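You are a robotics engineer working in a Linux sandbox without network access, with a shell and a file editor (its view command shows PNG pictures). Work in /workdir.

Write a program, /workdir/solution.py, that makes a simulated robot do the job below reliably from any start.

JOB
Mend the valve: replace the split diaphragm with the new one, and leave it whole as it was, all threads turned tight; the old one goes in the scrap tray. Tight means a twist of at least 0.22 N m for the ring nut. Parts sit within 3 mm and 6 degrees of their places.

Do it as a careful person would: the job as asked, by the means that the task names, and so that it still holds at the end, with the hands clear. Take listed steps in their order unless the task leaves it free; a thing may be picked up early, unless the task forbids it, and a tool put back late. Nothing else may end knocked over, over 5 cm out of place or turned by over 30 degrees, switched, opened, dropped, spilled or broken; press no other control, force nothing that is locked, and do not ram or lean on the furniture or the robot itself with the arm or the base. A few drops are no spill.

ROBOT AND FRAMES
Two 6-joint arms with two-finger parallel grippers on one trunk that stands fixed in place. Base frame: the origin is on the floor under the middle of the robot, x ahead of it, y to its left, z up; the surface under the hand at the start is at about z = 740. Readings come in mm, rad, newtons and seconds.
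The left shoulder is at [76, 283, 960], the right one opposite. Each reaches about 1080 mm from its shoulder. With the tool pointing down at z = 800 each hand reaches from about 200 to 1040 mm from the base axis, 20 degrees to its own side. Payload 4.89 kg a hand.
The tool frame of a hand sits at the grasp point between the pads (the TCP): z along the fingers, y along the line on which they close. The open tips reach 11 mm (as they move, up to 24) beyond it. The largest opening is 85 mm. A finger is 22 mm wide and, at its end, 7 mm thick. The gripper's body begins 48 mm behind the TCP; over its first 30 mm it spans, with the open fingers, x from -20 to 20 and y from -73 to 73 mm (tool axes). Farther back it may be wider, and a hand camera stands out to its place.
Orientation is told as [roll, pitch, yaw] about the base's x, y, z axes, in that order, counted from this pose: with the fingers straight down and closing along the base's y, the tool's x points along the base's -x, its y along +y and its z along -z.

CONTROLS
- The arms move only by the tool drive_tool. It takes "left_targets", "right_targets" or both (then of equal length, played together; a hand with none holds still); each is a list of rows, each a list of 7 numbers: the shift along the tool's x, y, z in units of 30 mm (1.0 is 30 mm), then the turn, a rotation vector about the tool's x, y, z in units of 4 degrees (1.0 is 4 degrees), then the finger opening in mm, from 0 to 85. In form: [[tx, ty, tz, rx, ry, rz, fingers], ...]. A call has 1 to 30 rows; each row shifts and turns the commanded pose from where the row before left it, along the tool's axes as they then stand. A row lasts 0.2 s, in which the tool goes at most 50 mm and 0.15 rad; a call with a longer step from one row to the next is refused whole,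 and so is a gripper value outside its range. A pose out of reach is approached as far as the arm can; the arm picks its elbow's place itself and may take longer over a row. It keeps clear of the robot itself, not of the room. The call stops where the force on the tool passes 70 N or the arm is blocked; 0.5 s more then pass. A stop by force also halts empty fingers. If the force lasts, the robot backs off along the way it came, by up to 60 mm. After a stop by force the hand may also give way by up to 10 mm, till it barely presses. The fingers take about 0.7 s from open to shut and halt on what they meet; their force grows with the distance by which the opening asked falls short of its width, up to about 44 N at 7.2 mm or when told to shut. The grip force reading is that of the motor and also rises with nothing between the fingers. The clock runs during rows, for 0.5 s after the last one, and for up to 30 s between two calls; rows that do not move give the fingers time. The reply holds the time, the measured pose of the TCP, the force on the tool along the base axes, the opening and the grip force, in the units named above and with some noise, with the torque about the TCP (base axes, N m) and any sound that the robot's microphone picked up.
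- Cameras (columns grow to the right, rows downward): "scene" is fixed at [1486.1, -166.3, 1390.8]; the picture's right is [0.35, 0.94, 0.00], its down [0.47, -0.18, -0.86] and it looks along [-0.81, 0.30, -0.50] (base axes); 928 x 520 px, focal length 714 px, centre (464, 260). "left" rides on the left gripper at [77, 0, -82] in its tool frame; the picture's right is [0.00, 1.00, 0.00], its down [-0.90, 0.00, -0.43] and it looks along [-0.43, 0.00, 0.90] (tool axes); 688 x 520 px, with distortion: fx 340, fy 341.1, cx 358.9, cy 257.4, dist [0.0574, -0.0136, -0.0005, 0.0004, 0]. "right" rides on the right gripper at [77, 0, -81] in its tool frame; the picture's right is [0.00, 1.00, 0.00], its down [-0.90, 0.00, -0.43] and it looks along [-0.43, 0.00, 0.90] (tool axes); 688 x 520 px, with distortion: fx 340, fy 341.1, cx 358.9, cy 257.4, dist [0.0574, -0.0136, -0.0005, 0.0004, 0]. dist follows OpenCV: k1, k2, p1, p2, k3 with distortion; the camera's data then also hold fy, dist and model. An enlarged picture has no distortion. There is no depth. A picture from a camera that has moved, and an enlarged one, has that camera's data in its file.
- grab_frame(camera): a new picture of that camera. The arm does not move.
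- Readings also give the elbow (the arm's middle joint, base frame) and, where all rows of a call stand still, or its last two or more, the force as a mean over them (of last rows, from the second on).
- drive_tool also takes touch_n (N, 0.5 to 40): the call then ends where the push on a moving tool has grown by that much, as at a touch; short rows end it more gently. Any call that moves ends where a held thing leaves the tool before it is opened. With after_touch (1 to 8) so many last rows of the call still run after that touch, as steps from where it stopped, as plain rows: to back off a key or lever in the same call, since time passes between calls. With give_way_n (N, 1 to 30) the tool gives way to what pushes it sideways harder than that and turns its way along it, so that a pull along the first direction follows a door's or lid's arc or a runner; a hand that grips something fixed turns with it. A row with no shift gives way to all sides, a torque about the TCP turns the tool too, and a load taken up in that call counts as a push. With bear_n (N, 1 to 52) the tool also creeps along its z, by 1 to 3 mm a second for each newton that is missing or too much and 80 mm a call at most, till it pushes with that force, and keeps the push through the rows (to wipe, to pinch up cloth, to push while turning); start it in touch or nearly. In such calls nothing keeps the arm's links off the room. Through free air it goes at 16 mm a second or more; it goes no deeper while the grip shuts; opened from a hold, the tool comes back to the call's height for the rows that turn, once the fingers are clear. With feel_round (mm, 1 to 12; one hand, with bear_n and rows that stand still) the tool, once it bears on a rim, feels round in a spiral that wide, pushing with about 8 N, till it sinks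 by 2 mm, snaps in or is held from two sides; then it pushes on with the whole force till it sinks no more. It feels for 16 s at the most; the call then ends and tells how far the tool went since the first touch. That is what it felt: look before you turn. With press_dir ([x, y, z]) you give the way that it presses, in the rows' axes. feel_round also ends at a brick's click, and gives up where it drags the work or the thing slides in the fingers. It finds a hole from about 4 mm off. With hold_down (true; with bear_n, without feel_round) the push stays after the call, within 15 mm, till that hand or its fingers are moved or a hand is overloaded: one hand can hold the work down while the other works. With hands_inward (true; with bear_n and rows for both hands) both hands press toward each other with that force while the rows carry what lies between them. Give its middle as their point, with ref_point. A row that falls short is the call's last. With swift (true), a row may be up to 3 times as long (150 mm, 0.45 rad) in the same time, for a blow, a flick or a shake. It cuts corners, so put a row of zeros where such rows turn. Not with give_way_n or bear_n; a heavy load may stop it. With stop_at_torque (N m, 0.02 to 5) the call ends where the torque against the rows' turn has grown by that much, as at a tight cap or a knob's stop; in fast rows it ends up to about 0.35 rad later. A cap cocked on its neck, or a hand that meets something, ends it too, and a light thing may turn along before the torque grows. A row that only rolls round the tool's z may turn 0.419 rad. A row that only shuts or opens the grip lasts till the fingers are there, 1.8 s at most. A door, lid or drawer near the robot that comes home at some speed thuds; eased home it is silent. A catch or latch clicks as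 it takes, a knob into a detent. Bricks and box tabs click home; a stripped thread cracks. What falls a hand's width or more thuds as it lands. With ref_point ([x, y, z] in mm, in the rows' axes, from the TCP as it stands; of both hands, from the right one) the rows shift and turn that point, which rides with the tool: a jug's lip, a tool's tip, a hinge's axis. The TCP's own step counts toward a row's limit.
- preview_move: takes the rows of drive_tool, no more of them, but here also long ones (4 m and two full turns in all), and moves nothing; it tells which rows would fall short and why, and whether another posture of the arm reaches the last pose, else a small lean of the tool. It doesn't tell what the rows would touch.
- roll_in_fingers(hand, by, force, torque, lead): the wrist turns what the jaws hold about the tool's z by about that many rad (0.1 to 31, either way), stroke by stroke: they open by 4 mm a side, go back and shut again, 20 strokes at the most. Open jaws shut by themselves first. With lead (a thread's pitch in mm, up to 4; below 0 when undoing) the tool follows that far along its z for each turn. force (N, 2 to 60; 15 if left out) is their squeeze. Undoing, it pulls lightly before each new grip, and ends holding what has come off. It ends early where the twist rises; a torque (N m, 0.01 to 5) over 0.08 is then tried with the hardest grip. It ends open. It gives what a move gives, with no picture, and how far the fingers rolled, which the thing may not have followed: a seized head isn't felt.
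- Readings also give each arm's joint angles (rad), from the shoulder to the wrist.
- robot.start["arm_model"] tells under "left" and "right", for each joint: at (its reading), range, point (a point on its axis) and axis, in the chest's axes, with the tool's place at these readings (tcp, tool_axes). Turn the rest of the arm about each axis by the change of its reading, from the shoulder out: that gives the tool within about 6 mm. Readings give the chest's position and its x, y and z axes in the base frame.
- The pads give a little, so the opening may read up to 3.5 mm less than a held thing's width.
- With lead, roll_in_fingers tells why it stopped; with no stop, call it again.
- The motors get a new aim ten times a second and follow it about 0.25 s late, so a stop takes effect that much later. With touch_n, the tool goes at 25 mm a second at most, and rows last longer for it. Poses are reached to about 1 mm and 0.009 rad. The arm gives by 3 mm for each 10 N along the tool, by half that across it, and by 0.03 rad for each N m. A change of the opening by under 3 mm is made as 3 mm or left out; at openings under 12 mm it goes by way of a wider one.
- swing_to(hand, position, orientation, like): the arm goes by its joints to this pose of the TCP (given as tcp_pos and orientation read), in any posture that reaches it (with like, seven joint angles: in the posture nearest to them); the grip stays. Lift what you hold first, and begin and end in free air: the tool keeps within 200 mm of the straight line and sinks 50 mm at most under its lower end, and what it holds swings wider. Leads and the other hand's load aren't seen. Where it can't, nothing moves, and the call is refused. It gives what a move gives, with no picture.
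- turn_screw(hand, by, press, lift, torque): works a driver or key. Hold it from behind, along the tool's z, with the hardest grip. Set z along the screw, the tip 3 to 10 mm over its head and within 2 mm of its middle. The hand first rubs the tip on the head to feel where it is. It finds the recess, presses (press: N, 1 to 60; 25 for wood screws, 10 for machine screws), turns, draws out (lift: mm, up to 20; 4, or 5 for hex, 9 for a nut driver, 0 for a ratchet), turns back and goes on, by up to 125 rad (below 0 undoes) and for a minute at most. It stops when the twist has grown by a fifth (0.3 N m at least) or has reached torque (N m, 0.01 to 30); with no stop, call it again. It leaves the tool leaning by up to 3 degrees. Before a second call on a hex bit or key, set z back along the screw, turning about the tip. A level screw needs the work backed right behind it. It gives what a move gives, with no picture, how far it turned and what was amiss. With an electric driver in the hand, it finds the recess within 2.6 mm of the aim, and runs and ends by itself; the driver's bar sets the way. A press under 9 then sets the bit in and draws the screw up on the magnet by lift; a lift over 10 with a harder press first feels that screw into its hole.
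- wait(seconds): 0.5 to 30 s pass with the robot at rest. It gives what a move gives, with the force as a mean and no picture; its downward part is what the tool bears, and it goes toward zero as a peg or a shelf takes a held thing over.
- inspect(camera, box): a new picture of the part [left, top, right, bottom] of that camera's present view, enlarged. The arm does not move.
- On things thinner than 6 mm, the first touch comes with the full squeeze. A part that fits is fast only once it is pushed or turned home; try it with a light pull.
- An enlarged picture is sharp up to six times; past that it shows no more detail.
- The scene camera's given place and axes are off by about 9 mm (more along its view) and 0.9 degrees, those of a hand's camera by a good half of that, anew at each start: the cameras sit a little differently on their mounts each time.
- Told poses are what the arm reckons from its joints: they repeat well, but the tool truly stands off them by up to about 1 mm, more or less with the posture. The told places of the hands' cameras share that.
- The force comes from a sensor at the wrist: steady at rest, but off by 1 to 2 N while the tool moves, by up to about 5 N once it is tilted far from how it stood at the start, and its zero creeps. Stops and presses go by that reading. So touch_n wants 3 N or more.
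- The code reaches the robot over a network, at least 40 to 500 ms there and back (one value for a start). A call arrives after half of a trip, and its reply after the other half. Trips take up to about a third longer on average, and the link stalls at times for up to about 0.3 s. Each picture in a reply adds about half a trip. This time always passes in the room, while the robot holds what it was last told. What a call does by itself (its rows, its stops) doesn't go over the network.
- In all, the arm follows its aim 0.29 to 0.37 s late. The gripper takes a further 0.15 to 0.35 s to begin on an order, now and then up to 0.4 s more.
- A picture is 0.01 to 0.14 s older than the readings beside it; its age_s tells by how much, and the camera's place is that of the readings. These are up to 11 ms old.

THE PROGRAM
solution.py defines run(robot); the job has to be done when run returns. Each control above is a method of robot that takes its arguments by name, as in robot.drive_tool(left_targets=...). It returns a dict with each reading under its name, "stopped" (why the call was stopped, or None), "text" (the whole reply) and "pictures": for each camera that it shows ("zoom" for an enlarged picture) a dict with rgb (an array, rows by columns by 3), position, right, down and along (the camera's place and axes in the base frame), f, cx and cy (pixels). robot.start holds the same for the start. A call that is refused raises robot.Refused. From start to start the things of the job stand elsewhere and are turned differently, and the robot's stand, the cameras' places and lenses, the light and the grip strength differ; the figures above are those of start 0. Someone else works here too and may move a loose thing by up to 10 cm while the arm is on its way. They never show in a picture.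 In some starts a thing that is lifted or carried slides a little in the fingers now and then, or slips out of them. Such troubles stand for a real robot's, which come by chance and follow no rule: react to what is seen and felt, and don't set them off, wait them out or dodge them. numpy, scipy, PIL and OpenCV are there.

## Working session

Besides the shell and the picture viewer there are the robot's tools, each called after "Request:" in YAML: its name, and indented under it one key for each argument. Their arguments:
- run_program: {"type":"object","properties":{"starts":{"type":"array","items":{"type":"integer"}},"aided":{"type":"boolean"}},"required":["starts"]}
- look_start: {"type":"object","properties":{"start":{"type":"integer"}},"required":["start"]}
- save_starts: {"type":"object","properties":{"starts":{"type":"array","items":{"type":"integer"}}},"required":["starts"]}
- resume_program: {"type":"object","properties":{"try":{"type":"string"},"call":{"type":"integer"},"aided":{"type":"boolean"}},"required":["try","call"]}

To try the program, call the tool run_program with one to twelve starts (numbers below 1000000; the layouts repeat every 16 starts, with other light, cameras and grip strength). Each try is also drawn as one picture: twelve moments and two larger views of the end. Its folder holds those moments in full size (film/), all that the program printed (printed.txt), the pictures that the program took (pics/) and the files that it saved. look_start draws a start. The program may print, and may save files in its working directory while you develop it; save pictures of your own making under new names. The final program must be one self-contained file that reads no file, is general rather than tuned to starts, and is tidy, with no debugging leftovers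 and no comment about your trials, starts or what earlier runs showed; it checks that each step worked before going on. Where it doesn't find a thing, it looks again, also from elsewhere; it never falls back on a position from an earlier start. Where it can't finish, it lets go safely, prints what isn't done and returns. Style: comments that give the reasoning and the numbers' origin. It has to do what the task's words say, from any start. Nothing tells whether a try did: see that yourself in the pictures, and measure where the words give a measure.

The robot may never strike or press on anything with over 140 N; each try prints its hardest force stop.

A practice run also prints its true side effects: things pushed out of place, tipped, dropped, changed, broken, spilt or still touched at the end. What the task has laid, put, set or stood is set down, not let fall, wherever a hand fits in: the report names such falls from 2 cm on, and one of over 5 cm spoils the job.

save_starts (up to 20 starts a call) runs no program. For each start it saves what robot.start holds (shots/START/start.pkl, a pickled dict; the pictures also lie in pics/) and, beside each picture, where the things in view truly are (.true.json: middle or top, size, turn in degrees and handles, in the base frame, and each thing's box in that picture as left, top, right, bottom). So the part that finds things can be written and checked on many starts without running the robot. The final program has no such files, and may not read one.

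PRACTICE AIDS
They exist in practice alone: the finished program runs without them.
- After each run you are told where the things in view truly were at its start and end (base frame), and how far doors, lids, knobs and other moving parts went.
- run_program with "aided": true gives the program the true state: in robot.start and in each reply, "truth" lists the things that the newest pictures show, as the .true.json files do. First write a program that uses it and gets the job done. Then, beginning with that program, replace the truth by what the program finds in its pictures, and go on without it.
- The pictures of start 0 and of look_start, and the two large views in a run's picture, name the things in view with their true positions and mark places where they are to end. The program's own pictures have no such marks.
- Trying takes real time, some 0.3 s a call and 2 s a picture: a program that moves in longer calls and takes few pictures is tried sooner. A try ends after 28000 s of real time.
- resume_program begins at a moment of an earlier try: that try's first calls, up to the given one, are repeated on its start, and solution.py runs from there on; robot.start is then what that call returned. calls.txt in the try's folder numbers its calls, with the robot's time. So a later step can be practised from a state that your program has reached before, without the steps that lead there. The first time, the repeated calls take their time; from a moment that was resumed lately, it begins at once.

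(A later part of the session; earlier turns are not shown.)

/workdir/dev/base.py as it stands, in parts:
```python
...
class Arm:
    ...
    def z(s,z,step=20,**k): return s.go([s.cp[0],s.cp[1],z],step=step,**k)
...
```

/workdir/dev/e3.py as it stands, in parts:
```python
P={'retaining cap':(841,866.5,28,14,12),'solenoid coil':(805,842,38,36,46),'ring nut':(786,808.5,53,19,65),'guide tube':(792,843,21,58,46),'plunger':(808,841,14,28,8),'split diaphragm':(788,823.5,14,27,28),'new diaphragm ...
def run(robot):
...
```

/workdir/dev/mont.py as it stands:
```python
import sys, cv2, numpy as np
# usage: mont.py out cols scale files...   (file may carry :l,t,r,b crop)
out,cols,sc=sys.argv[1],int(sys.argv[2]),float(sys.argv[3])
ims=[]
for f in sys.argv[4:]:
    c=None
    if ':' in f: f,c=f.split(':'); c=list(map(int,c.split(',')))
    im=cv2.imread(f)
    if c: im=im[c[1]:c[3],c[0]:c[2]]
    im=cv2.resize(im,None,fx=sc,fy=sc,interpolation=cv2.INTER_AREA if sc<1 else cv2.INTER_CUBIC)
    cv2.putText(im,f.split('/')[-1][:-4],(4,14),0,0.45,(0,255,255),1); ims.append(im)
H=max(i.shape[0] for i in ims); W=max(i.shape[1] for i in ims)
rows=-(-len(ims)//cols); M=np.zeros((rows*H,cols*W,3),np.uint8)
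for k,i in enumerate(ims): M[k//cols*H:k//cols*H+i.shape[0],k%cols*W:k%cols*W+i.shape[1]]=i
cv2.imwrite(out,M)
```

View /workdir/my/scenes0.png

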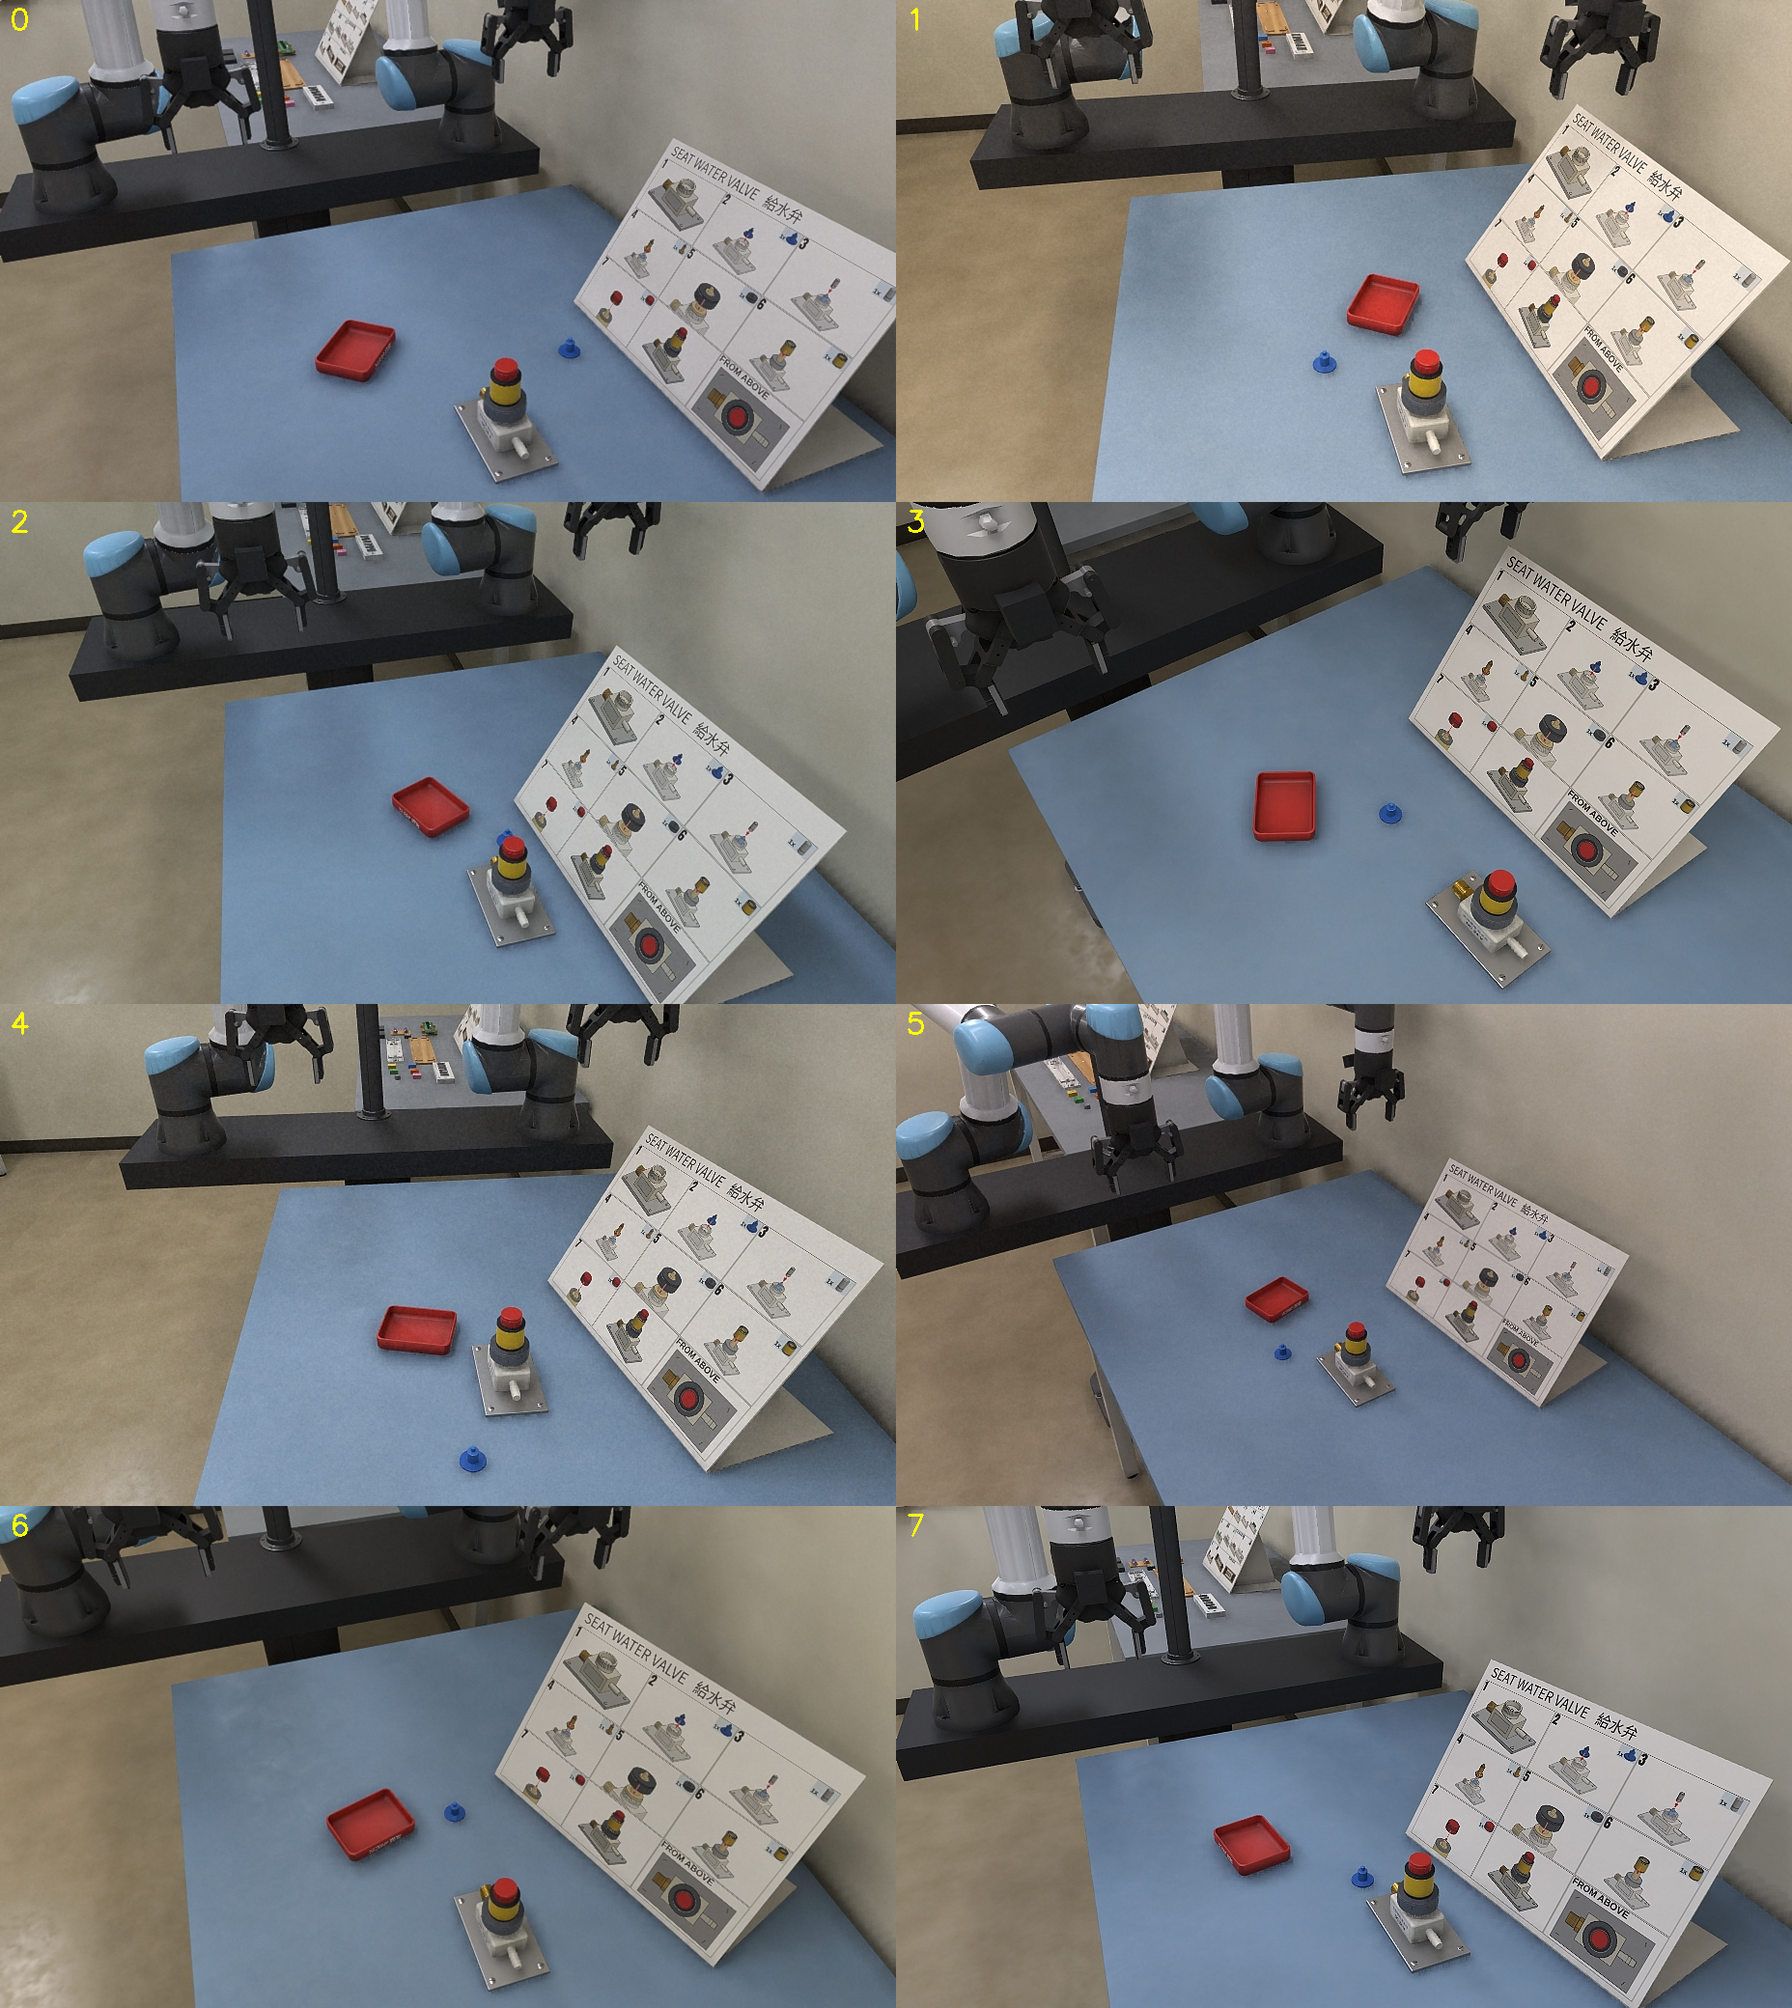

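```bash
cd /workdir; cat > dev/dump.py <<'E'
import pickle,sys,cv2,numpy as np,os
for s in (10,15):
    D=pickle.load(open(f'runs/013_start{s}/data.pkl','rb'))
    os.makedirs(f'my/d{s}',exist_ok=True)
    for i,d in enumerate(D['data']):
        if 'pic' not in d: continue
        cv2.imwrite(f"my/d{s}/{i:02d}_{d['tag']}_{(d['name'] or '').split(' ')[-1]}.png",d['pic']['rgb'][:,:,::-1])
    print({k:(v if k!='rgb' else v.shape) for k,v in D['data'][0]['pic'].items()})
    print({k:(v if k!='rgb' else v.shape) for k,v in D['data'][1]['pic'].items()})
    print({k:(v if k!='rgb' else v.shape) for k,v in D['start']['pictures']['scene'].items()})
print(D['start']['arm_model'])
print([k for k in D['start']])
E
python dev/dump.py; ls my/d10 my/d15; python dev/mont.py my/m.png 5 0.5 $(ls my/d10/*.png | head -25)
```

```text
{'position': array([ 762.5,  129.4, 1041.8]), 'right': array([-1.0e-04,  1.0e+00, -1.5e-03]), 'down': array([9.017e-01, 8.000e-04, 4.324e-01]), 'along': array([ 0.4324, -0.0013, -0.9017]), 'f': 340.0, 'cx': 358.9, 'cy': 257.4, 'fy': 341.1, 'dist': array([ 0.0574, -0.0136, -0.0005,  0.0004,  0.    ]), 'model': 'radial', 'age_s': 0.026, 'rgb': (520, 688, 3)}
{'position': array([821.9, 130.3, 971.7]), 'right': array([ 1.0e-04,  1.0e+00, -1.3e-03]), 'down': array([9.015e-01, 4.000e-04, 4.327e-01]), 'along': array([ 0.4327, -0.0012, -0.9015]), 'f': 907.1, 'cx': 347.6, 'cy': 197.1, 'age_s': 0.021, 'rgb': (516, 688, 3)}
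{'position': array([1373.9, -213.6, 1500.6]), 'right': array([0.4513, 0.8924, 0.    ]), 'down': array([ 0.6009, -0.3039, -0.7393]), 'along': array([-0.6597,  0.3336, -0.6734]), 'f': 714.3, 'cx': 464.0, 'cy': 260.0, 'age_s': 0.043, 'rgb': (520, 928, 3)}
{'position': array([ 713. ,  180. , 1041.4]), 'right': array([-1.2e-03,  1.0e+00,  4.0e-04]), 'down': array([9.025e-01, 9.000e-04, 4.307e-01]), 'along': array([ 4.307e-01,  9.000e-04, -9.025e-01]), 'f': 340.0, 'cx': 358.9, 'cy': 257.4, 'fy': 341.1, 'dist': array([ 0.0574, -0.0136, -0.0005,  0.0004,  0.    ]), 'model': 'radial', 'age_s': 0.074, 'rgb': (520, 688, 3)}
{'position': array([772.5, 180.3, 971.5]), 'right': array([-9.e-04,  1.e+00, -1.e-04]), 'down': array([9.024e-01, 8.000e-04, 4.309e-01]), 'along': array([ 4.309e-01,  2.000e-04, -9.024e-01]), 'f': 907.1, 'cx': 347.6, 'cy': 194.6, 'age_s': 0.078, 'rgb': (516, 688, 3)}
{'position': array([1455.4, -160.7, 1500.2]), 'right': array([0.4378, 0.8991, 0.    ]), 'down': array([ 0.5549, -0.2702, -0.7868]), 'along': array([-0.7074,  0.3445, -0.6172]), 'f': 703.6, 'cx': 464.0, 'cy': 260.0, 'age_s': 0.068, 'rgb': (520, 928, 3)}
{'left': {'at': [-0.06946, 0.09041, 0.0, 1.5495, 1.64078, 1.57045, -0.06999], 'range': [[-2.96706, 2.96706], [-1.65806, 1.95477], [0.0, 0.0], [0.03491, 2.86234], [-1.15192, 4.76475], [-2.96706, 2.96706], [-3.05433, 3.05433]], 'point': [[60.0, 420.0, 0.0], [69.6, 282.3, 0.0], [69.6, 282.3, 0.0], [98.8, 415.7, 423.3], [488.9, 442.8, 396.2], [497.7, 316.1, 396.2], [597.6, 323.0, 296.3]], 'axis': [[0.0, 0.0, -1.0], [-0.0694, 0.9976, 0.0], [0.0, 0.0, 0.0], [-0.0694, 0.9976, 0.0], [0.0694, -0.9976, 0.0], [0.9976, 0.0694, 0.0009], [-0.0009, 0.0003, 1.0]], 'slides': [False, False, False, False, False, False, False], 'tcp': [597.7, 323.0, 154.3], 'tool_axes':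 [[-1.0, 0.0005, -0.0009], [0.0005, 1.0, -0.0003], [0.0009, -0.0003, -1.0]]}, 'right': {'at': [0.22009, 0.23387, 0.0, 1.4111, 1.64497, 1.57027, 0.22044], 'range': [[-2.96706, 2.96706], [-1.65806, 1.95477], [0.0, 0.0], [0.03491, 2.86234], [-1.15192, 4.76475], [-2.96706, 2.96706], [-3.05433, 3.05433]], 'point': [[60.0, -420.0, 0.0], [29.9, -285.3, 0.0], [29.9, -285.3, 0.0], [154.6, -391.7, 413.4], [536.1, -306.3, 384.4], [508.3, -182.4, 384.4], [605.9, -160.5, 284.4]], 'axis': [[0.0, 0.0, 1.0], [-0.2184, 0.9759, 0.0], [0.0, 0.0, 0.0], [-0.2184, 0.9759, 0.0], [0.2184, -0.9759, 0.0], [-0.9759, -0.2184, 0.0], [-0.0001, 0.0006, -1.0]], 'slides': [False, False, False, False, False, False, False], 'tcp': [605.9, -160.4, 142.4], 'tool_axes': [[-1.0, 0.0002, 0.0001], [0.0002, 1.0, 0.0006], [-0.0001, 0.0006, -1.0]]}}
['stopped', 'text', 'clock', 'left_tcp_pos', 'left_orientation', 'left_ft_force', 'left_wrist_torque', 'left_grip_width', 'left_grasp_force', 'left_joint angles', 'left_elbow', 'right_tcp_pos', 'right_orientation', 'right_ft_force', 'right_wrist_torque', 'right_grip_width', 'right_grasp_force', 'right_joint angles', 'right_elbow', 'chest position', 'chest axes', 'truth', 'pictures', 'arm_model']
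my/d10:
00_over_.png
01_cal_.png
02_cal_.png
03_cal_.png
04_cal_.png
05_cal_.png
06_cal_.png
07_cal_.png
09_hover_cap.png
10_grip_cap.png
11_held_cap.png
12_survey_cap.png
13_close_cap.png
14_close_cap.png
15_close_cap.png
16_hover_coil.png
17_grip_coil.png
18_held_coil.png
19_survey_coil.png
20_close_coil.png
21_close_coil.png
22_close_coil.png
23_hover_nut.png
24_grip_nut.png
25_held_nut.png
26_survey_nut.png
27_close_nut.png
28_close_nut.png
29_close_nut.png
30_hover_tube.png
31_grip_tube.png
32_held_tube.png
33_survey_tube.png
34_close_tube.png
35_close_tube.png
36_close_tube.png
37_hover_plunger.png
38_grip_plunger.png
39_held_plunger.png
40_survey_plunger.png
41_close_plunger.png
42_close_plunger.png
43_close_plunger.png
44_hover_diaphragm.png
45_grip_diaphragm.png
46_held_diaphragm.png
47_survey_diaphragm.png
48_close_diaphragm.png
49_close_diaphragm.png
50_close_diaphragm.png
51_hover_diaphragm.png
52_grip_diaphragm.png
53_held_diaphragm.png
54_survey_diaphragm.png
55_close_diaphragm.png
56_close_diaphragm.png
57_close_diaphragm.png
58_survey_.png
59_scene_.png

my/d15:
00_over_.png
01_cal_.png
02_cal_.png
03_cal_.png
04_cal_.png
05_cal_.png
06_cal_.png
07_cal_.png
09_hover_cap.png
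10_grip_cap.png
11_held_cap.png
12_survey_cap.png
13_close_cap.png
14_close_cap.png
15_close_cap.png
16_hover_coil.png
17_grip_coil.png
18_held_coil.png
19_survey_coil.png
20_close_coil.png
21_close_coil.png
22_close_coil.png
23_hover_nut.png
24_grip_nut.png
25_held_nut.png
26_survey_nut.png
27_close_nut.png
28_close_nut.png
29_close_nut.png
30_hover_tube.png
31_grip_tube.png
32_held_tube.png
33_survey_tube.png
34_close_tube.png
35_close_tube.png
36_close_tube.png
37_hover_plunger.png
38_grip_plunger.png
39_held_plunger.png
40_survey_plunger.png
41_close_plunger.png
42_close_plunger.png
43_close_plunger.png
44_hover_diaphragm.png
45_grip_diaphragm.png
46_held_diaphragm.png
47_survey_diaphragm.png
48_close_diaphragm.png
49_close_diaphragm.png
50_close_diaphragm.png
51_hover_diaphragm.png
52_grip_diaphragm.png
53_held_diaphragm.png
54_survey_diaphragm.png
55_close_diaphragm.png
56_close_diaphragm.png
57_close_diaphragm.png
58_survey_.png
59_scene_.png
```

View /workdir/my/m.png

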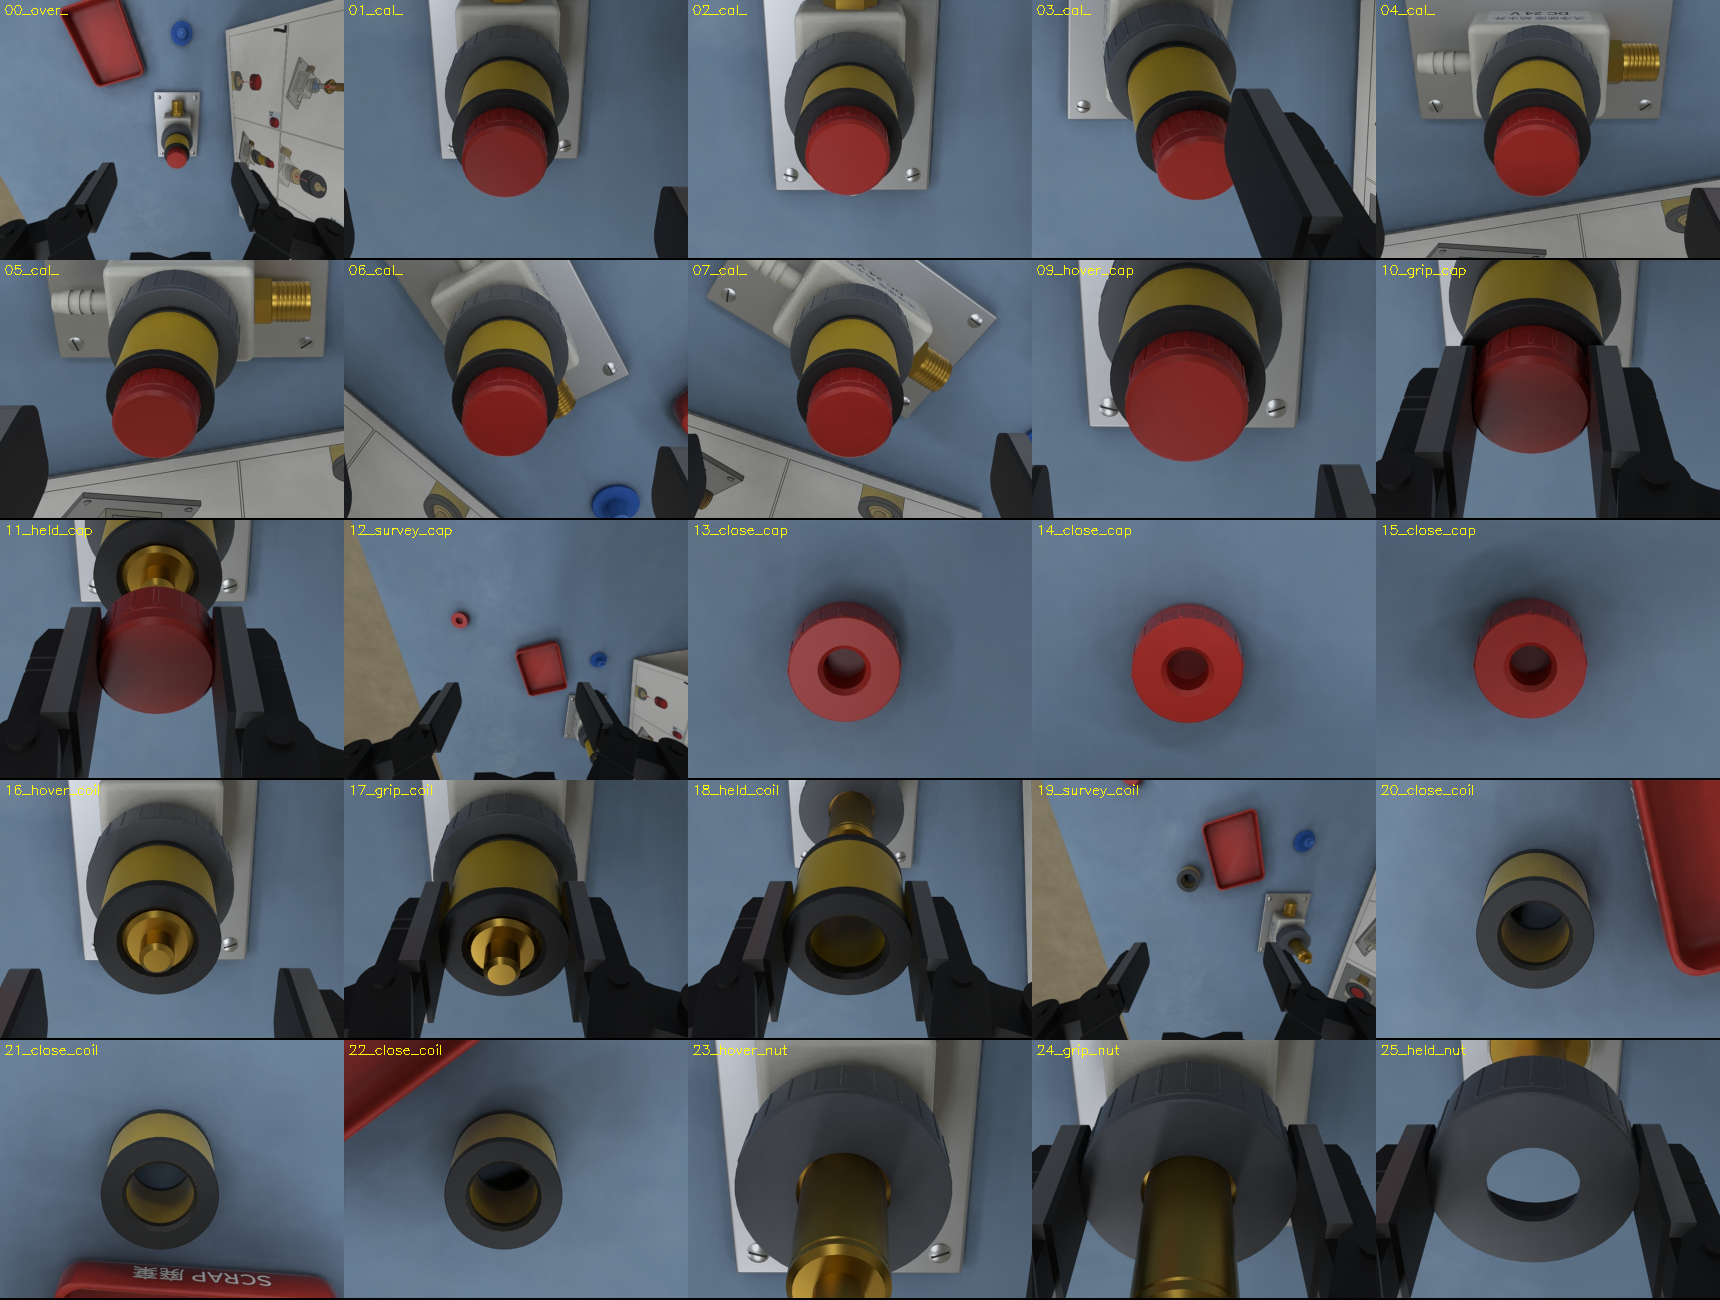

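```bash
cd /workdir; python dev/mont.py my/m2.png 6 0.45 $(ls my/d10/*.png | tail -n +26 | head -33)
```

```text
(no output)
```

View /workdir/my/m2.png

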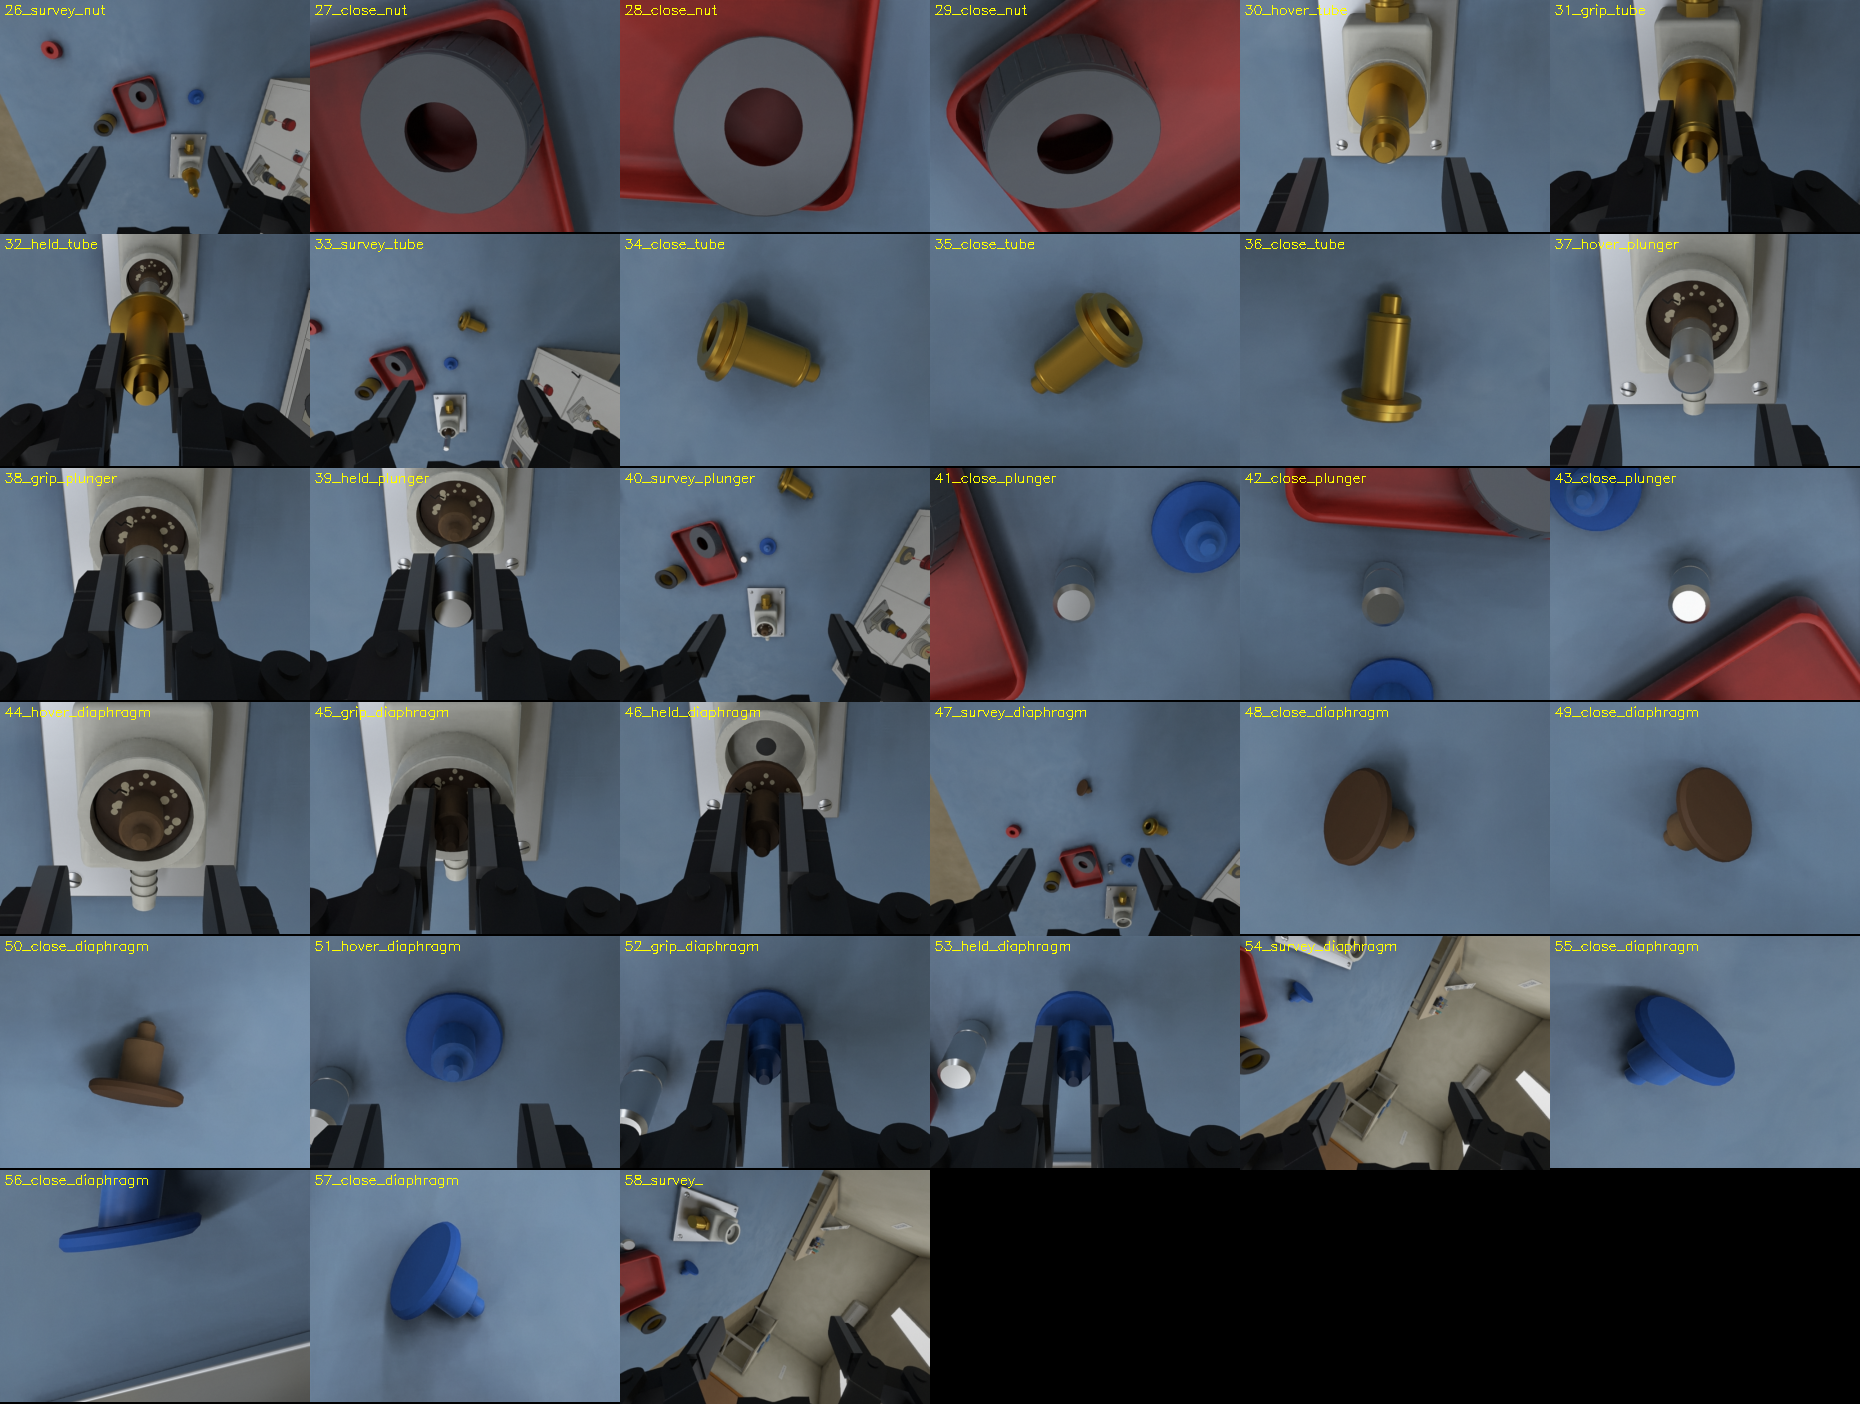

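```bash
cd /workdir; mkdir -p src; cat > src/10_parts.py <<'E'
import cv2
import numpy as np
from scipy.ndimage import distance_transform_edt, map_coordinates
from scipy.spatial.transform import Rotation

UP = np.array([0.0, 0.0, 1.0])


def unit(v):
    return v / np.maximum(np.linalg.norm(v, axis=-1, keepdims=True), 1e-9)


def turn(vector):
    return Rotation.from_rotvec(vector).as_matrix()


def frame_about(axis):
    """A rotation matrix whose last column is the axis."""
    side = unit(np.cross([0.0, 1.0, 0.0] if abs(axis[1]) < 0.9 else [1.0, 0.0, 0.0], axis))
    return np.column_stack([side, np.cross(axis, side), axis])


class Shape:
    """A round thing, given by its half section: corners (radius, height over its foot) that run from the
    bottom outward, up and back, each with the paint of the face that begins there."""

    CELL = 0.125
    BORDER = 12.0

    def __init__(self, *corners):
        self.section = np.array([c[:2] for c in corners], float)
        self.paints = [c[2] for c in corners]
        self.radius, self.height = self.section.max(axis=0)
        size = (np.array([self.height + 2 * self.BORDER, self.radius + self.BORDER]) / self.CELL).astype(int)
        solid = np.zeros(size, np.uint8)
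        cv2.fillPoly(solid, [np.round((self.section + [0, self.BORDER]) / self.CELL).astype(np.int32)], 1)
        self.field = (distance_transform_edt(1 - solid) - distance_transform_edt(solid)) * self.CELL

    def distance(self, radius, height):
        """Signed distance to the surface; it levels off at BORDER, which is all that anyone asks for."""
        rows = np.clip(((height + self.BORDER) / self.CELL + 0.5).astype(int), 0, self.field.shape[0] - 1)
        columns = np.minimum((radius / self.CELL + 0.5).astype(int), self.field.shape[1] - 1)
        return np.minimum(self.field[rows, columns], self.BORDER)

    def faces(self):
        """Each face of the section with its outward normal and paint."""
        for start, end, paint in zip(self.section, np.roll(self.section, -1, axis=0), self.paints):
            if start[0] > 0 or end[0] > 0:
                yield start, end, unit(np.array([end[1] - start[1], start[0] - end[0]])), paint


def diaphragm_shape(paint):
    return Shape((0, 0, paint), (15, 0, paint), (16, 1, paint), (16, 4, paint), (7, 4, paint), (7, 20, paint),
                 (3, 20, paint), (3, 26, paint), (2, 27, paint), (0, 27, paint))


CAP = Shape((7, 0, "red"), (13.5, 0, "red"), (13.5, 13, "red"), (12.5, 14, "red"), (0, 14, "red"),
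            (0, 10, "red"), (5.5, 10, "red"), (5.5, 1.5, "red"))
COIL = Shape((12.5, 0, "black"), (19, 0, "black"), (19, 4, "black"), (18.5, 4, "yellow"), (18.5, 32, "black"),
             (19, 32, "black"), (19, 36, "black"), (12.5, 36, "black"), (11, 34.5, None), (11, 1.5, "black"))
NUT = Shape((23.5, 0, "grey"), (26, 0, "grey"), (26, 19, "grey"), (12, 19, "grey"), (12, 15.5, None),
            (22, 15.5, None), (22, 1.5, "grey"))
TUBE = Shape((9.25, 0, "brass"), (14.75, 0, "brass"), (16.25, 1.5, "brass"), (16.25, 5, "brass"), (19.25, 5, "brass"),
             (19.25, 9, "brass"), (10.25, 9, "brass"), (10.25, 47.7, "brass"), (9, 49, "brass"), (5, 49, "brass"),
             (5, 57, "brass"), (4, 58, "brass"), (0, 58, "brass"), (0, 45, None), (7.75, 45, None), (7.75, 1.5, "brass"))
PLUNGER = Shape((4.5, 0, "steel"), (6.75, 0, "steel"), (6.75, 26.5, "steel"), (5.25, 28, "steel"), (0, 28, "steel"),
                (0, 8, None), (3.5, 8, None), (3.5, 1, "steel"))
NECK = Shape((0, 0, "white"), (21, 0, "white"), (21, 16, "white"), (17, 16, "white"), (17, 6, "white"), (0, 6, "white"))


class Body:
    """A shape with a pose: the middle of its foot and the direction of its axis."""

    def __init__(self, shape, foot, axis=UP):
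        self.shape, self.foot, self.axis = shape, np.array(foot, float), np.array(axis, float)

    def at(self, height):
        return self.foot + height * self.axis

    @property
    def middle(self):
        return self.at(self.shape.height / 2)

    @property
    def tilt(self):
        return np.arccos(np.clip(self.axis[2], -1, 1))

    def distance(self, points):
        offsets = points - self.foot
        height = offsets @ self.axis
        radius = np.sqrt(np.maximum(np.einsum("...i,...i", offsets, offsets) - height ** 2, 0))
        return self.shape.distance(radius, height)

    def outline(self, eye, spacing):
        """Points and tangents on the lines that can show as edges: the rims, and the flanks as seen from eye."""
        frame = frame_about(self.axis)
        points, tangents = [], []
        for radius, height in self.shape.section[self.shape.section[:, 0] > 0]:
            angles = np.linspace(0, 2 * np.pi, max(8, int(2 * np.pi * radius / spacing)), endpoint=False)
            cos, sin = np.cos(angles), np.sin(angles)
            points.append(np.column_stack([radius * cos, radius * sin, np.full_like(cos, height)]))
            tangents.append(np.column_stack([-sin, cos, 0 * cos]))
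        x, y, _ = (eye - self.foot) @ frame
        for start, end, normal, _ in self.shape.faces():
            if normal[0] > 0.99 and np.hypot(x, y) > start[0]:
                heights = np.arange(start[1] + spacing / 2, end[1], spacing)
                for side in (-1, 1):
                    angle = np.arctan2(y, x) + side * np.arccos(start[0] / np.hypot(x, y))
                    points.append(np.outer(heights, UP) + start[0] * np.array([np.cos(angle), np.sin(angle), 0]))
                    tangents.append(np.tile(UP, (len(heights), 1)))
        return self.foot + np.vstack(points) @ frame.T, np.vstack(tangents) @ frame.T

    def skin(self, spacing):
        """Points spread evenly over the surface, with their normals and paints."""
        frame = frame_about(self.axis)
        points, normals, paints = [], [], []
        for start, end, normal, paint in self.shape.faces():
            length = np.linalg.norm(end - start)
            count = int(np.pi * (start[0] + end[0]) * length / spacing ** 2) + 1
            radius, height = (start + np.outer((np.arange(count) + 0.5) / count, end - start)).T
            angles = 2.39996 * np.arange(count)  # the golden angle spreads them without a pattern
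            cos, sin = np.cos(angles), np.sin(angles)
            points.append(np.column_stack([radius * cos, radius * sin, height]))
            normals.append(np.column_stack([normal[0] * cos, normal[0] * sin, np.full(count, normal[1])]))
            paints += [paint] * count
        return self.foot + np.vstack(points) @ frame.T, np.vstack(normals) @ frame.T, np.array(paints)


RAY_STEPS = np.concatenate([np.arange(0.5, 4, 0.5), np.arange(4, 70, 1.5)])


def in_sight(points, eye, bodies):
    """Which points the eye sees, with these bodies in the way."""
    rays = points[:, None] + RAY_STEPS[:, None] * unit(eye - points)[:, None]
    seen = np.ones(len(points), bool)
    for body in bodies:
        seen[seen] = body.distance(rays[seen]).min(axis=1) > -0.3
    return seen
E
cat > dev/t_common.py <<'E'
import sys,glob,pickle,numpy as np,cv2
np.set_printoptions(precision=2,suppress=True,linewidth=200)
for f in sorted(glob.glob('/workdir/src/*.py')): exec(compile(open(f).read(),f,'exec'))
def tget(tr,name):
    for t in tr:
        if t['name']==name and 'centre' in t: return t
def montage(ims,out,cols,sc=1):
    ims=[cv2.resize(i,None,fx=sc,fy=sc,interpolation=cv2.INTER_AREA) if sc!=1 else i for i in ims]
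    H=max(i.shape[0] for i in ims); W=max(i.shape[1] for i in ims)
    M=np.zeros((-(-len(ims)//cols)*H,cols*W,3),np.uint8)
    for k,i in enumerate(ims): M[k//cols*H:k//cols*H+i.shape[0],k%cols*W:k%cols*W+i.shape[1]]=i
    cv2.imwrite(out,M[:,:,::-1])
def overlay(view,bodies,others=(),col=(0,255,0),im=None,spacing=1.0):
    im=view.rgb.copy() if im is None else im
    for b in bodies:
        P,T=b.outline(view.eye,spacing); ok=in_sight(P,view.eye,[*bodies,*others]); uv=view.project(P[ok])
        for u,v in uv[view.shows(uv)]: cv2.circle(im,(int(round(u*16)),int(round(v*16))),14,col,-1,cv2.LINE_AA,4)
    return im
E
cat > src/20_see.py <<'E'


class View:
    """A picture without distortion, with the camera's place. mount holds what is known of the camera's error:
    a shift (mm) and a turn (rad) in its own axes."""

    def __init__(self, picture, mount):
        self.rgb = picture["rgb"]
        self.focal = np.array([picture["f"], picture.get("fy", picture["f"])])
        self.centre = np.array([picture["cx"], picture["cy"]])
        if picture.get("dist") is not None:
            matrix = np.array([[self.focal[0], 0, self.centre[0]], [0, self.focal[1], self.centre[1]], [0, 0, 1]])
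            self.rgb = cv2.undistort(self.rgb, matrix, np.array(picture["dist"]))
        told = np.column_stack([picture["right"], picture["down"], picture["along"]])
        self.told = np.array(picture["position"], float), Rotation.from_matrix(told).as_matrix()
        self.correct(mount)
        self.usable = np.ones(self.rgb.shape[:2], np.uint8)
        self._slopes = {}

    def correct(self, mount):
        self.eye = self.told[0] + self.told[1] @ mount[:3]
        self.axes = self.told[1] @ turn(mount[3:])

    def project(self, points):
        local = (points - self.eye) @ self.axes
        return local[..., :2] / np.maximum(local[..., 2:], 1.0) * self.focal + self.centre

    def scale(self, point):
        """Pixels per mm at a point."""
        return self.focal[0] / max((point - self.eye) @ self.axes[:, 2], 1.0)

    def cast(self, pixels, z):
        """Where the rays through these pixels meet the level z."""
        flat = (np.asarray(pixels, float) - self.centre) / self.focal
        rays = np.concatenate([flat, np.ones_like(flat[..., :1])], axis=-1) @ self.axes.T
        return self.eye + rays * (z - self.eye[2]) / np.minimum(rays[..., 2:], -1e-6)

    def lookup(self, image, pixels):
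        """The image's values at these pixels, and zero outside of it."""
        u, v = np.rint(pixels[..., 0]).astype(int), np.rint(pixels[..., 1]).astype(int)
        inside = (u >= 2) & (u < image.shape[1] - 2) & (v >= 2) & (v < image.shape[0] - 2)
        values = image[np.where(inside, v, 0), np.where(inside, u, 0)]
        values[~inside] = 0
        return values

    def shows(self, pixels):
        return self.lookup(self.usable, pixels) > 0

    def slopes(self, blur):
        """The colour's change along columns and rows, scaled so that a step reads the same at any blur.
        Logarithms make an edge in the shade count like one in the light."""
        blur = max(1.0, np.round(blur * 2) / 2)
        if blur not in self._slopes:
            soft = cv2.GaussianBlur(np.log(self.rgb.astype(np.float32) + 25), (0, 0), blur)
            self._slopes[blur] = [cv2.Sobel(soft, -1, *d, scale=2.5 * blur / 8) for d in ((1, 0), (0, 1))]
        return self._slopes[blur]

    def edge_strength(self, pixels, normals, blur):
        """How large a colour step runs across each pixel (n by m by 2) in the direction of its row's normal."""
        maps = pixels.astype(np.float32)
        dx, dy = (cv2.remap(s, maps, None, cv2.INTER_LINEAR) for s in self.slopes(blur))
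        nx, ny = normals[:, None, :1], normals[:, None, 1:]
        across, along = np.linalg.norm(dx * nx + dy * ny, axis=2), np.linalg.norm(dy * nx - dx * ny, axis=2)
        return np.maximum(across - 1.5 * along, 0)

    def edges_of(self, body, others, spacing):
        """The body's visible edge points, with their pixels and their normals in the picture."""
        points, tangents = body.outline(self.eye, spacing)
        seen = in_sight(points, self.eye, [body, *others])
        points, tangents = points[seen], tangents[seen]
        pixels = self.project(points)
        along = unit(self.project(points + 0.1 * tangents) - pixels)
        return points, pixels, np.column_stack([along[:, 1], -along[:, 0]])


FAINT_EDGE = 0.08  # a step of 8 % in colour: well over the grain, and about what a crease in one paint shows


def edge_equations(view, body, others, reach):
    """Searches across each of the body's edges for the picture's, within about reach (mm). Returns how each edge
    point moves with the body's shift and turn and with the camera's, how far it should move, and its weight."""
    points, pixels, normals = view.edges_of(body, others, 1.5)
    keep = view.shows(pixels)
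    if keep.sum() < 5:
        return np.zeros((0, 12)), np.zeros(0), np.zeros(0)
    points, pixels, normals = points[keep], pixels[keep], normals[keep]
    scale = view.scale(body.middle)
    spread = max(reach * scale, 1.0)
    steps = np.linspace(-3 * spread, 3 * spread, 31)
    strength = view.edge_strength(pixels[:, None] + steps[:, None] * normals[:, None], normals, spread / 3)
    before, here, after = strength[:, :-2], strength[:, 1:-1], strength[:, 2:]
    peak = (here > before) & (here >= after)
    offsets = steps[1:-1] + (steps[1] - steps[0]) * 0.5 * (after - before) / np.maximum(2 * here - before - after, 1e-6) * peak
    votes = peak * here ** 2 / (here ** 2 + FAINT_EDGE ** 2) * np.exp(-0.5 * (offsets / spread) ** 2)
    best = votes.argmax(axis=1)[:, None]
    offset, weight = np.take_along_axis(offsets, best, 1)[:, 0], np.take_along_axis(votes, best, 1)[:, 0]
    local = (points - view.eye) @ view.axes
    pull = normals * view.focal / local[:, 2:]
    pull = np.column_stack([pull, -(pull * local[:, :2]).sum(axis=1) / local[:, 2]]) / scale
    world = pull @ view.axes.T
    rates = np.hstack([world, np.cross(points - body.middle, world), -pull, -np.cross(local, pull)])
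    return rates, offset / scale, weight


def refine(body, views, others=(), shift=(20, 20, 20), tilt=0.5, reaches=(2, 1.5, 1, 0.7, 0.5, 0.3, 0.3)):
    """Moves the body onto the edges in the views. shift (mm) and tilt (rad) tell how far it may be off.
    Returns it with the share of its edges that the pictures bear out."""
    stiffness = 1 / np.array([*shift, tilt, tilt, tilt]) ** 2
    moved = np.zeros(6)
    for reach in reaches:
        rates, offsets, weights = (np.concatenate(c) for c in zip(*(edge_equations(v, body, others, reach) for v in views)))
        weighted = rates[:, :6].T * weights / (3 * reach) ** 2  # neighbouring points err together
        step = np.linalg.solve(weighted @ rates[:, :6] + np.diag(stiffness), weighted @ offsets - stiffness * moved)
        moved += step
        axis = turn(step[3:]) @ body.axis
        body = Body(body.shape, body.middle + step[:3] - axis * body.shape.height / 2, axis)
    return body, (weights.mean() if len(weights) > 20 else 0.0)
E
cat > dev/t_cal.py <<'E'
exec(open('/workdir/dev/t_common.py').read())
def calib(views,V,top,stack,verbose=False):
    mount=np.zeros(6); V=np.array(V,float)
    stiff=np.r_[1/20**2,1/20**2,[1/5**2]*3,[1/0.01**2]*3]
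    for reach in (5,4,3,2,2,1.5,1,1,.7,.5,.3,.3,.2,.2):
        bodies=[Body(s,[*V,top+h]) for s,h in stack]
        for v in views: v.correct(mount)
        J,d,w=(np.concatenate(c) for c in zip(*[edge_equations(v,b,[o for o in bodies if o is not b],reach) for v in views for b in bodies]))
        J=J[:,[0,1,6,7,8,9,10,11]]; A=J.T*w/(3*reach)**2
        st=np.linalg.solve(A@J+np.diag(stiff),A@d-stiff*np.r_[0,0,mount]); V+=st[:2]; mount+=st[2:]
        if verbose: print(reach,V,mount[:3],np.degrees(mount[3:]),w.mean())
    return V,mount,bodies
if __name__=='__main__':
  ims=[]
  for s in (10,15):
    D=pickle.load(open(f'runs/013_start{s}/data.pkl','rb'))
    V=tget(D['start']['truth'],'retaining cap')['centre'][:2]
    views=[View(d['pic'],np.zeros(6)) for d in D['data'] if d['tag']=='cal']
    V2,mount,bodies=calib(views,V,855,[(CAP,-14),(COIL,-50),(NUT,-69)],True)
    ims+=[overlay(views[i],bodies) for i in (0,2,4)]
    pickle.dump((V2,mount),open(f'my/cal{s}.pkl','wb'))
  montage(ims,'my/m.png',3)
E
time python dev/t_cal.py
```

```text
5 [899.58 130.24] [ 1.71 -0.14  0.08] [ 0.04 -0.01 -0.14] 0.79856444924429
4 [899.48 130.5 ] [ 2.33 -0.17 -1.55] [ 0.09  0.16 -0.09] 0.8223850863956921
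3 [899.5  130.13] [ 2.6  -0.7  -3.91] [ 0.07  0.29 -0.01] 0.8235681028174116
2 [899.47 129.78] [ 2.63 -1.15 -5.95] [ 0.07  0.41 -0.04] 0.8321941426487905
2 [899.46 129.58] [ 2.74 -1.55 -6.91] [ 0.03  0.42 -0.06] 0.8854354381507369
1.5 [899.49 129.53] [ 2.72 -1.93 -7.29] [-0.05  0.43 -0.05] 0.880570320545743
1 [899.52 129.51] [ 2.7  -2.11 -7.53] [-0.08  0.44 -0.05] 0.8479372749950747
1 [899.53 129.51] [ 2.68 -2.17 -7.63] [-0.09  0.44 -0.04] 0.8500527940373518
0.7 [899.54 129.53] [ 2.64 -2.22 -7.7 ] [-0.1   0.46 -0.04] 0.798755388044469
0.5 [899.55 129.53] [ 2.62 -2.27 -7.75] [-0.12  0.46 -0.02] 0.7376314868077403
0.3 [899.56 129.53] [ 2.61 -2.33 -7.72] [-0.13  0.46 -0.01] 0.6031791795932485
0.3 [899.57 129.52] [ 2.6  -2.38 -7.71] [-0.14  0.46 -0.  ] 0.6034214376064199
0.2 [899.57 129.52] [ 2.59 -2.44 -7.63] [-0.17  0.47  0.  ] 0.47994800736975
0.2 [899.58 129.52] [ 2.58 -2.5  -7.59] [-0.18  0.47  0.01] 0.4823903698973802
5 [850.05 180.03] [-2.02  0.48  1.3 ] [ 0.15 -0.04  0.05] 0.7783227536240274
4 [849.91 179.55] [-2.79  0.87  3.83] [ 0.24 -0.24 -0.07] 0.8461648214251365
3 [850.14 178.94] [-3.22  1.22  5.95] [ 0.35 -0.31 -0.06] 0.896112424446374
2 [850.24 178.84] [-3.24  1.31  6.7 ] [ 0.39 -0.35 -0.07] 0.9083088334295696
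2 [850.26 178.82] [-3.26  1.34  6.8 ] [ 0.4  -0.35 -0.08] 0.9123690047069988
1.5 [850.25 178.83] [-3.26  1.34  6.87] [ 0.41 -0.35 -0.08] 0.8957397373510785
1 [850.24 178.84] [-3.25  1.32  6.93] [ 0.41 -0.35 -0.09] 0.8548578463438348
1 [850.24 178.84] [-3.25  1.31  6.93] [ 0.41 -0.35 -0.09] 0.8553181828219295
0.7 [850.22 178.84] [-3.19  1.33  6.89] [ 0.42 -0.37 -0.09] 0.7978781927822581
0.5 [850.22 178.84] [-3.12  1.32  6.85] [ 0.43 -0.39 -0.09] 0.7292621322769552
0.3 [850.21 178.84] [-3.07  1.29  6.85] [ 0.42 -0.41 -0.08] 0.590290765120799
0.3 [850.21 178.84] [-3.04  1.25  6.85] [ 0.41 -0.41 -0.08] 0.5906527223099868
0.2 [850.21 178.84] [-3.01  1.19  6.88] [ 0.39 -0.42 -0.07] 0.4599120062667578
0.2 [850.21 178.84] [-2.98  1.14  6.89] [ 0.38 -0.43 -0.07] 0.46115607243127626
real	0m3.737s
user	0m3.084s
sys	0m0.767s
```

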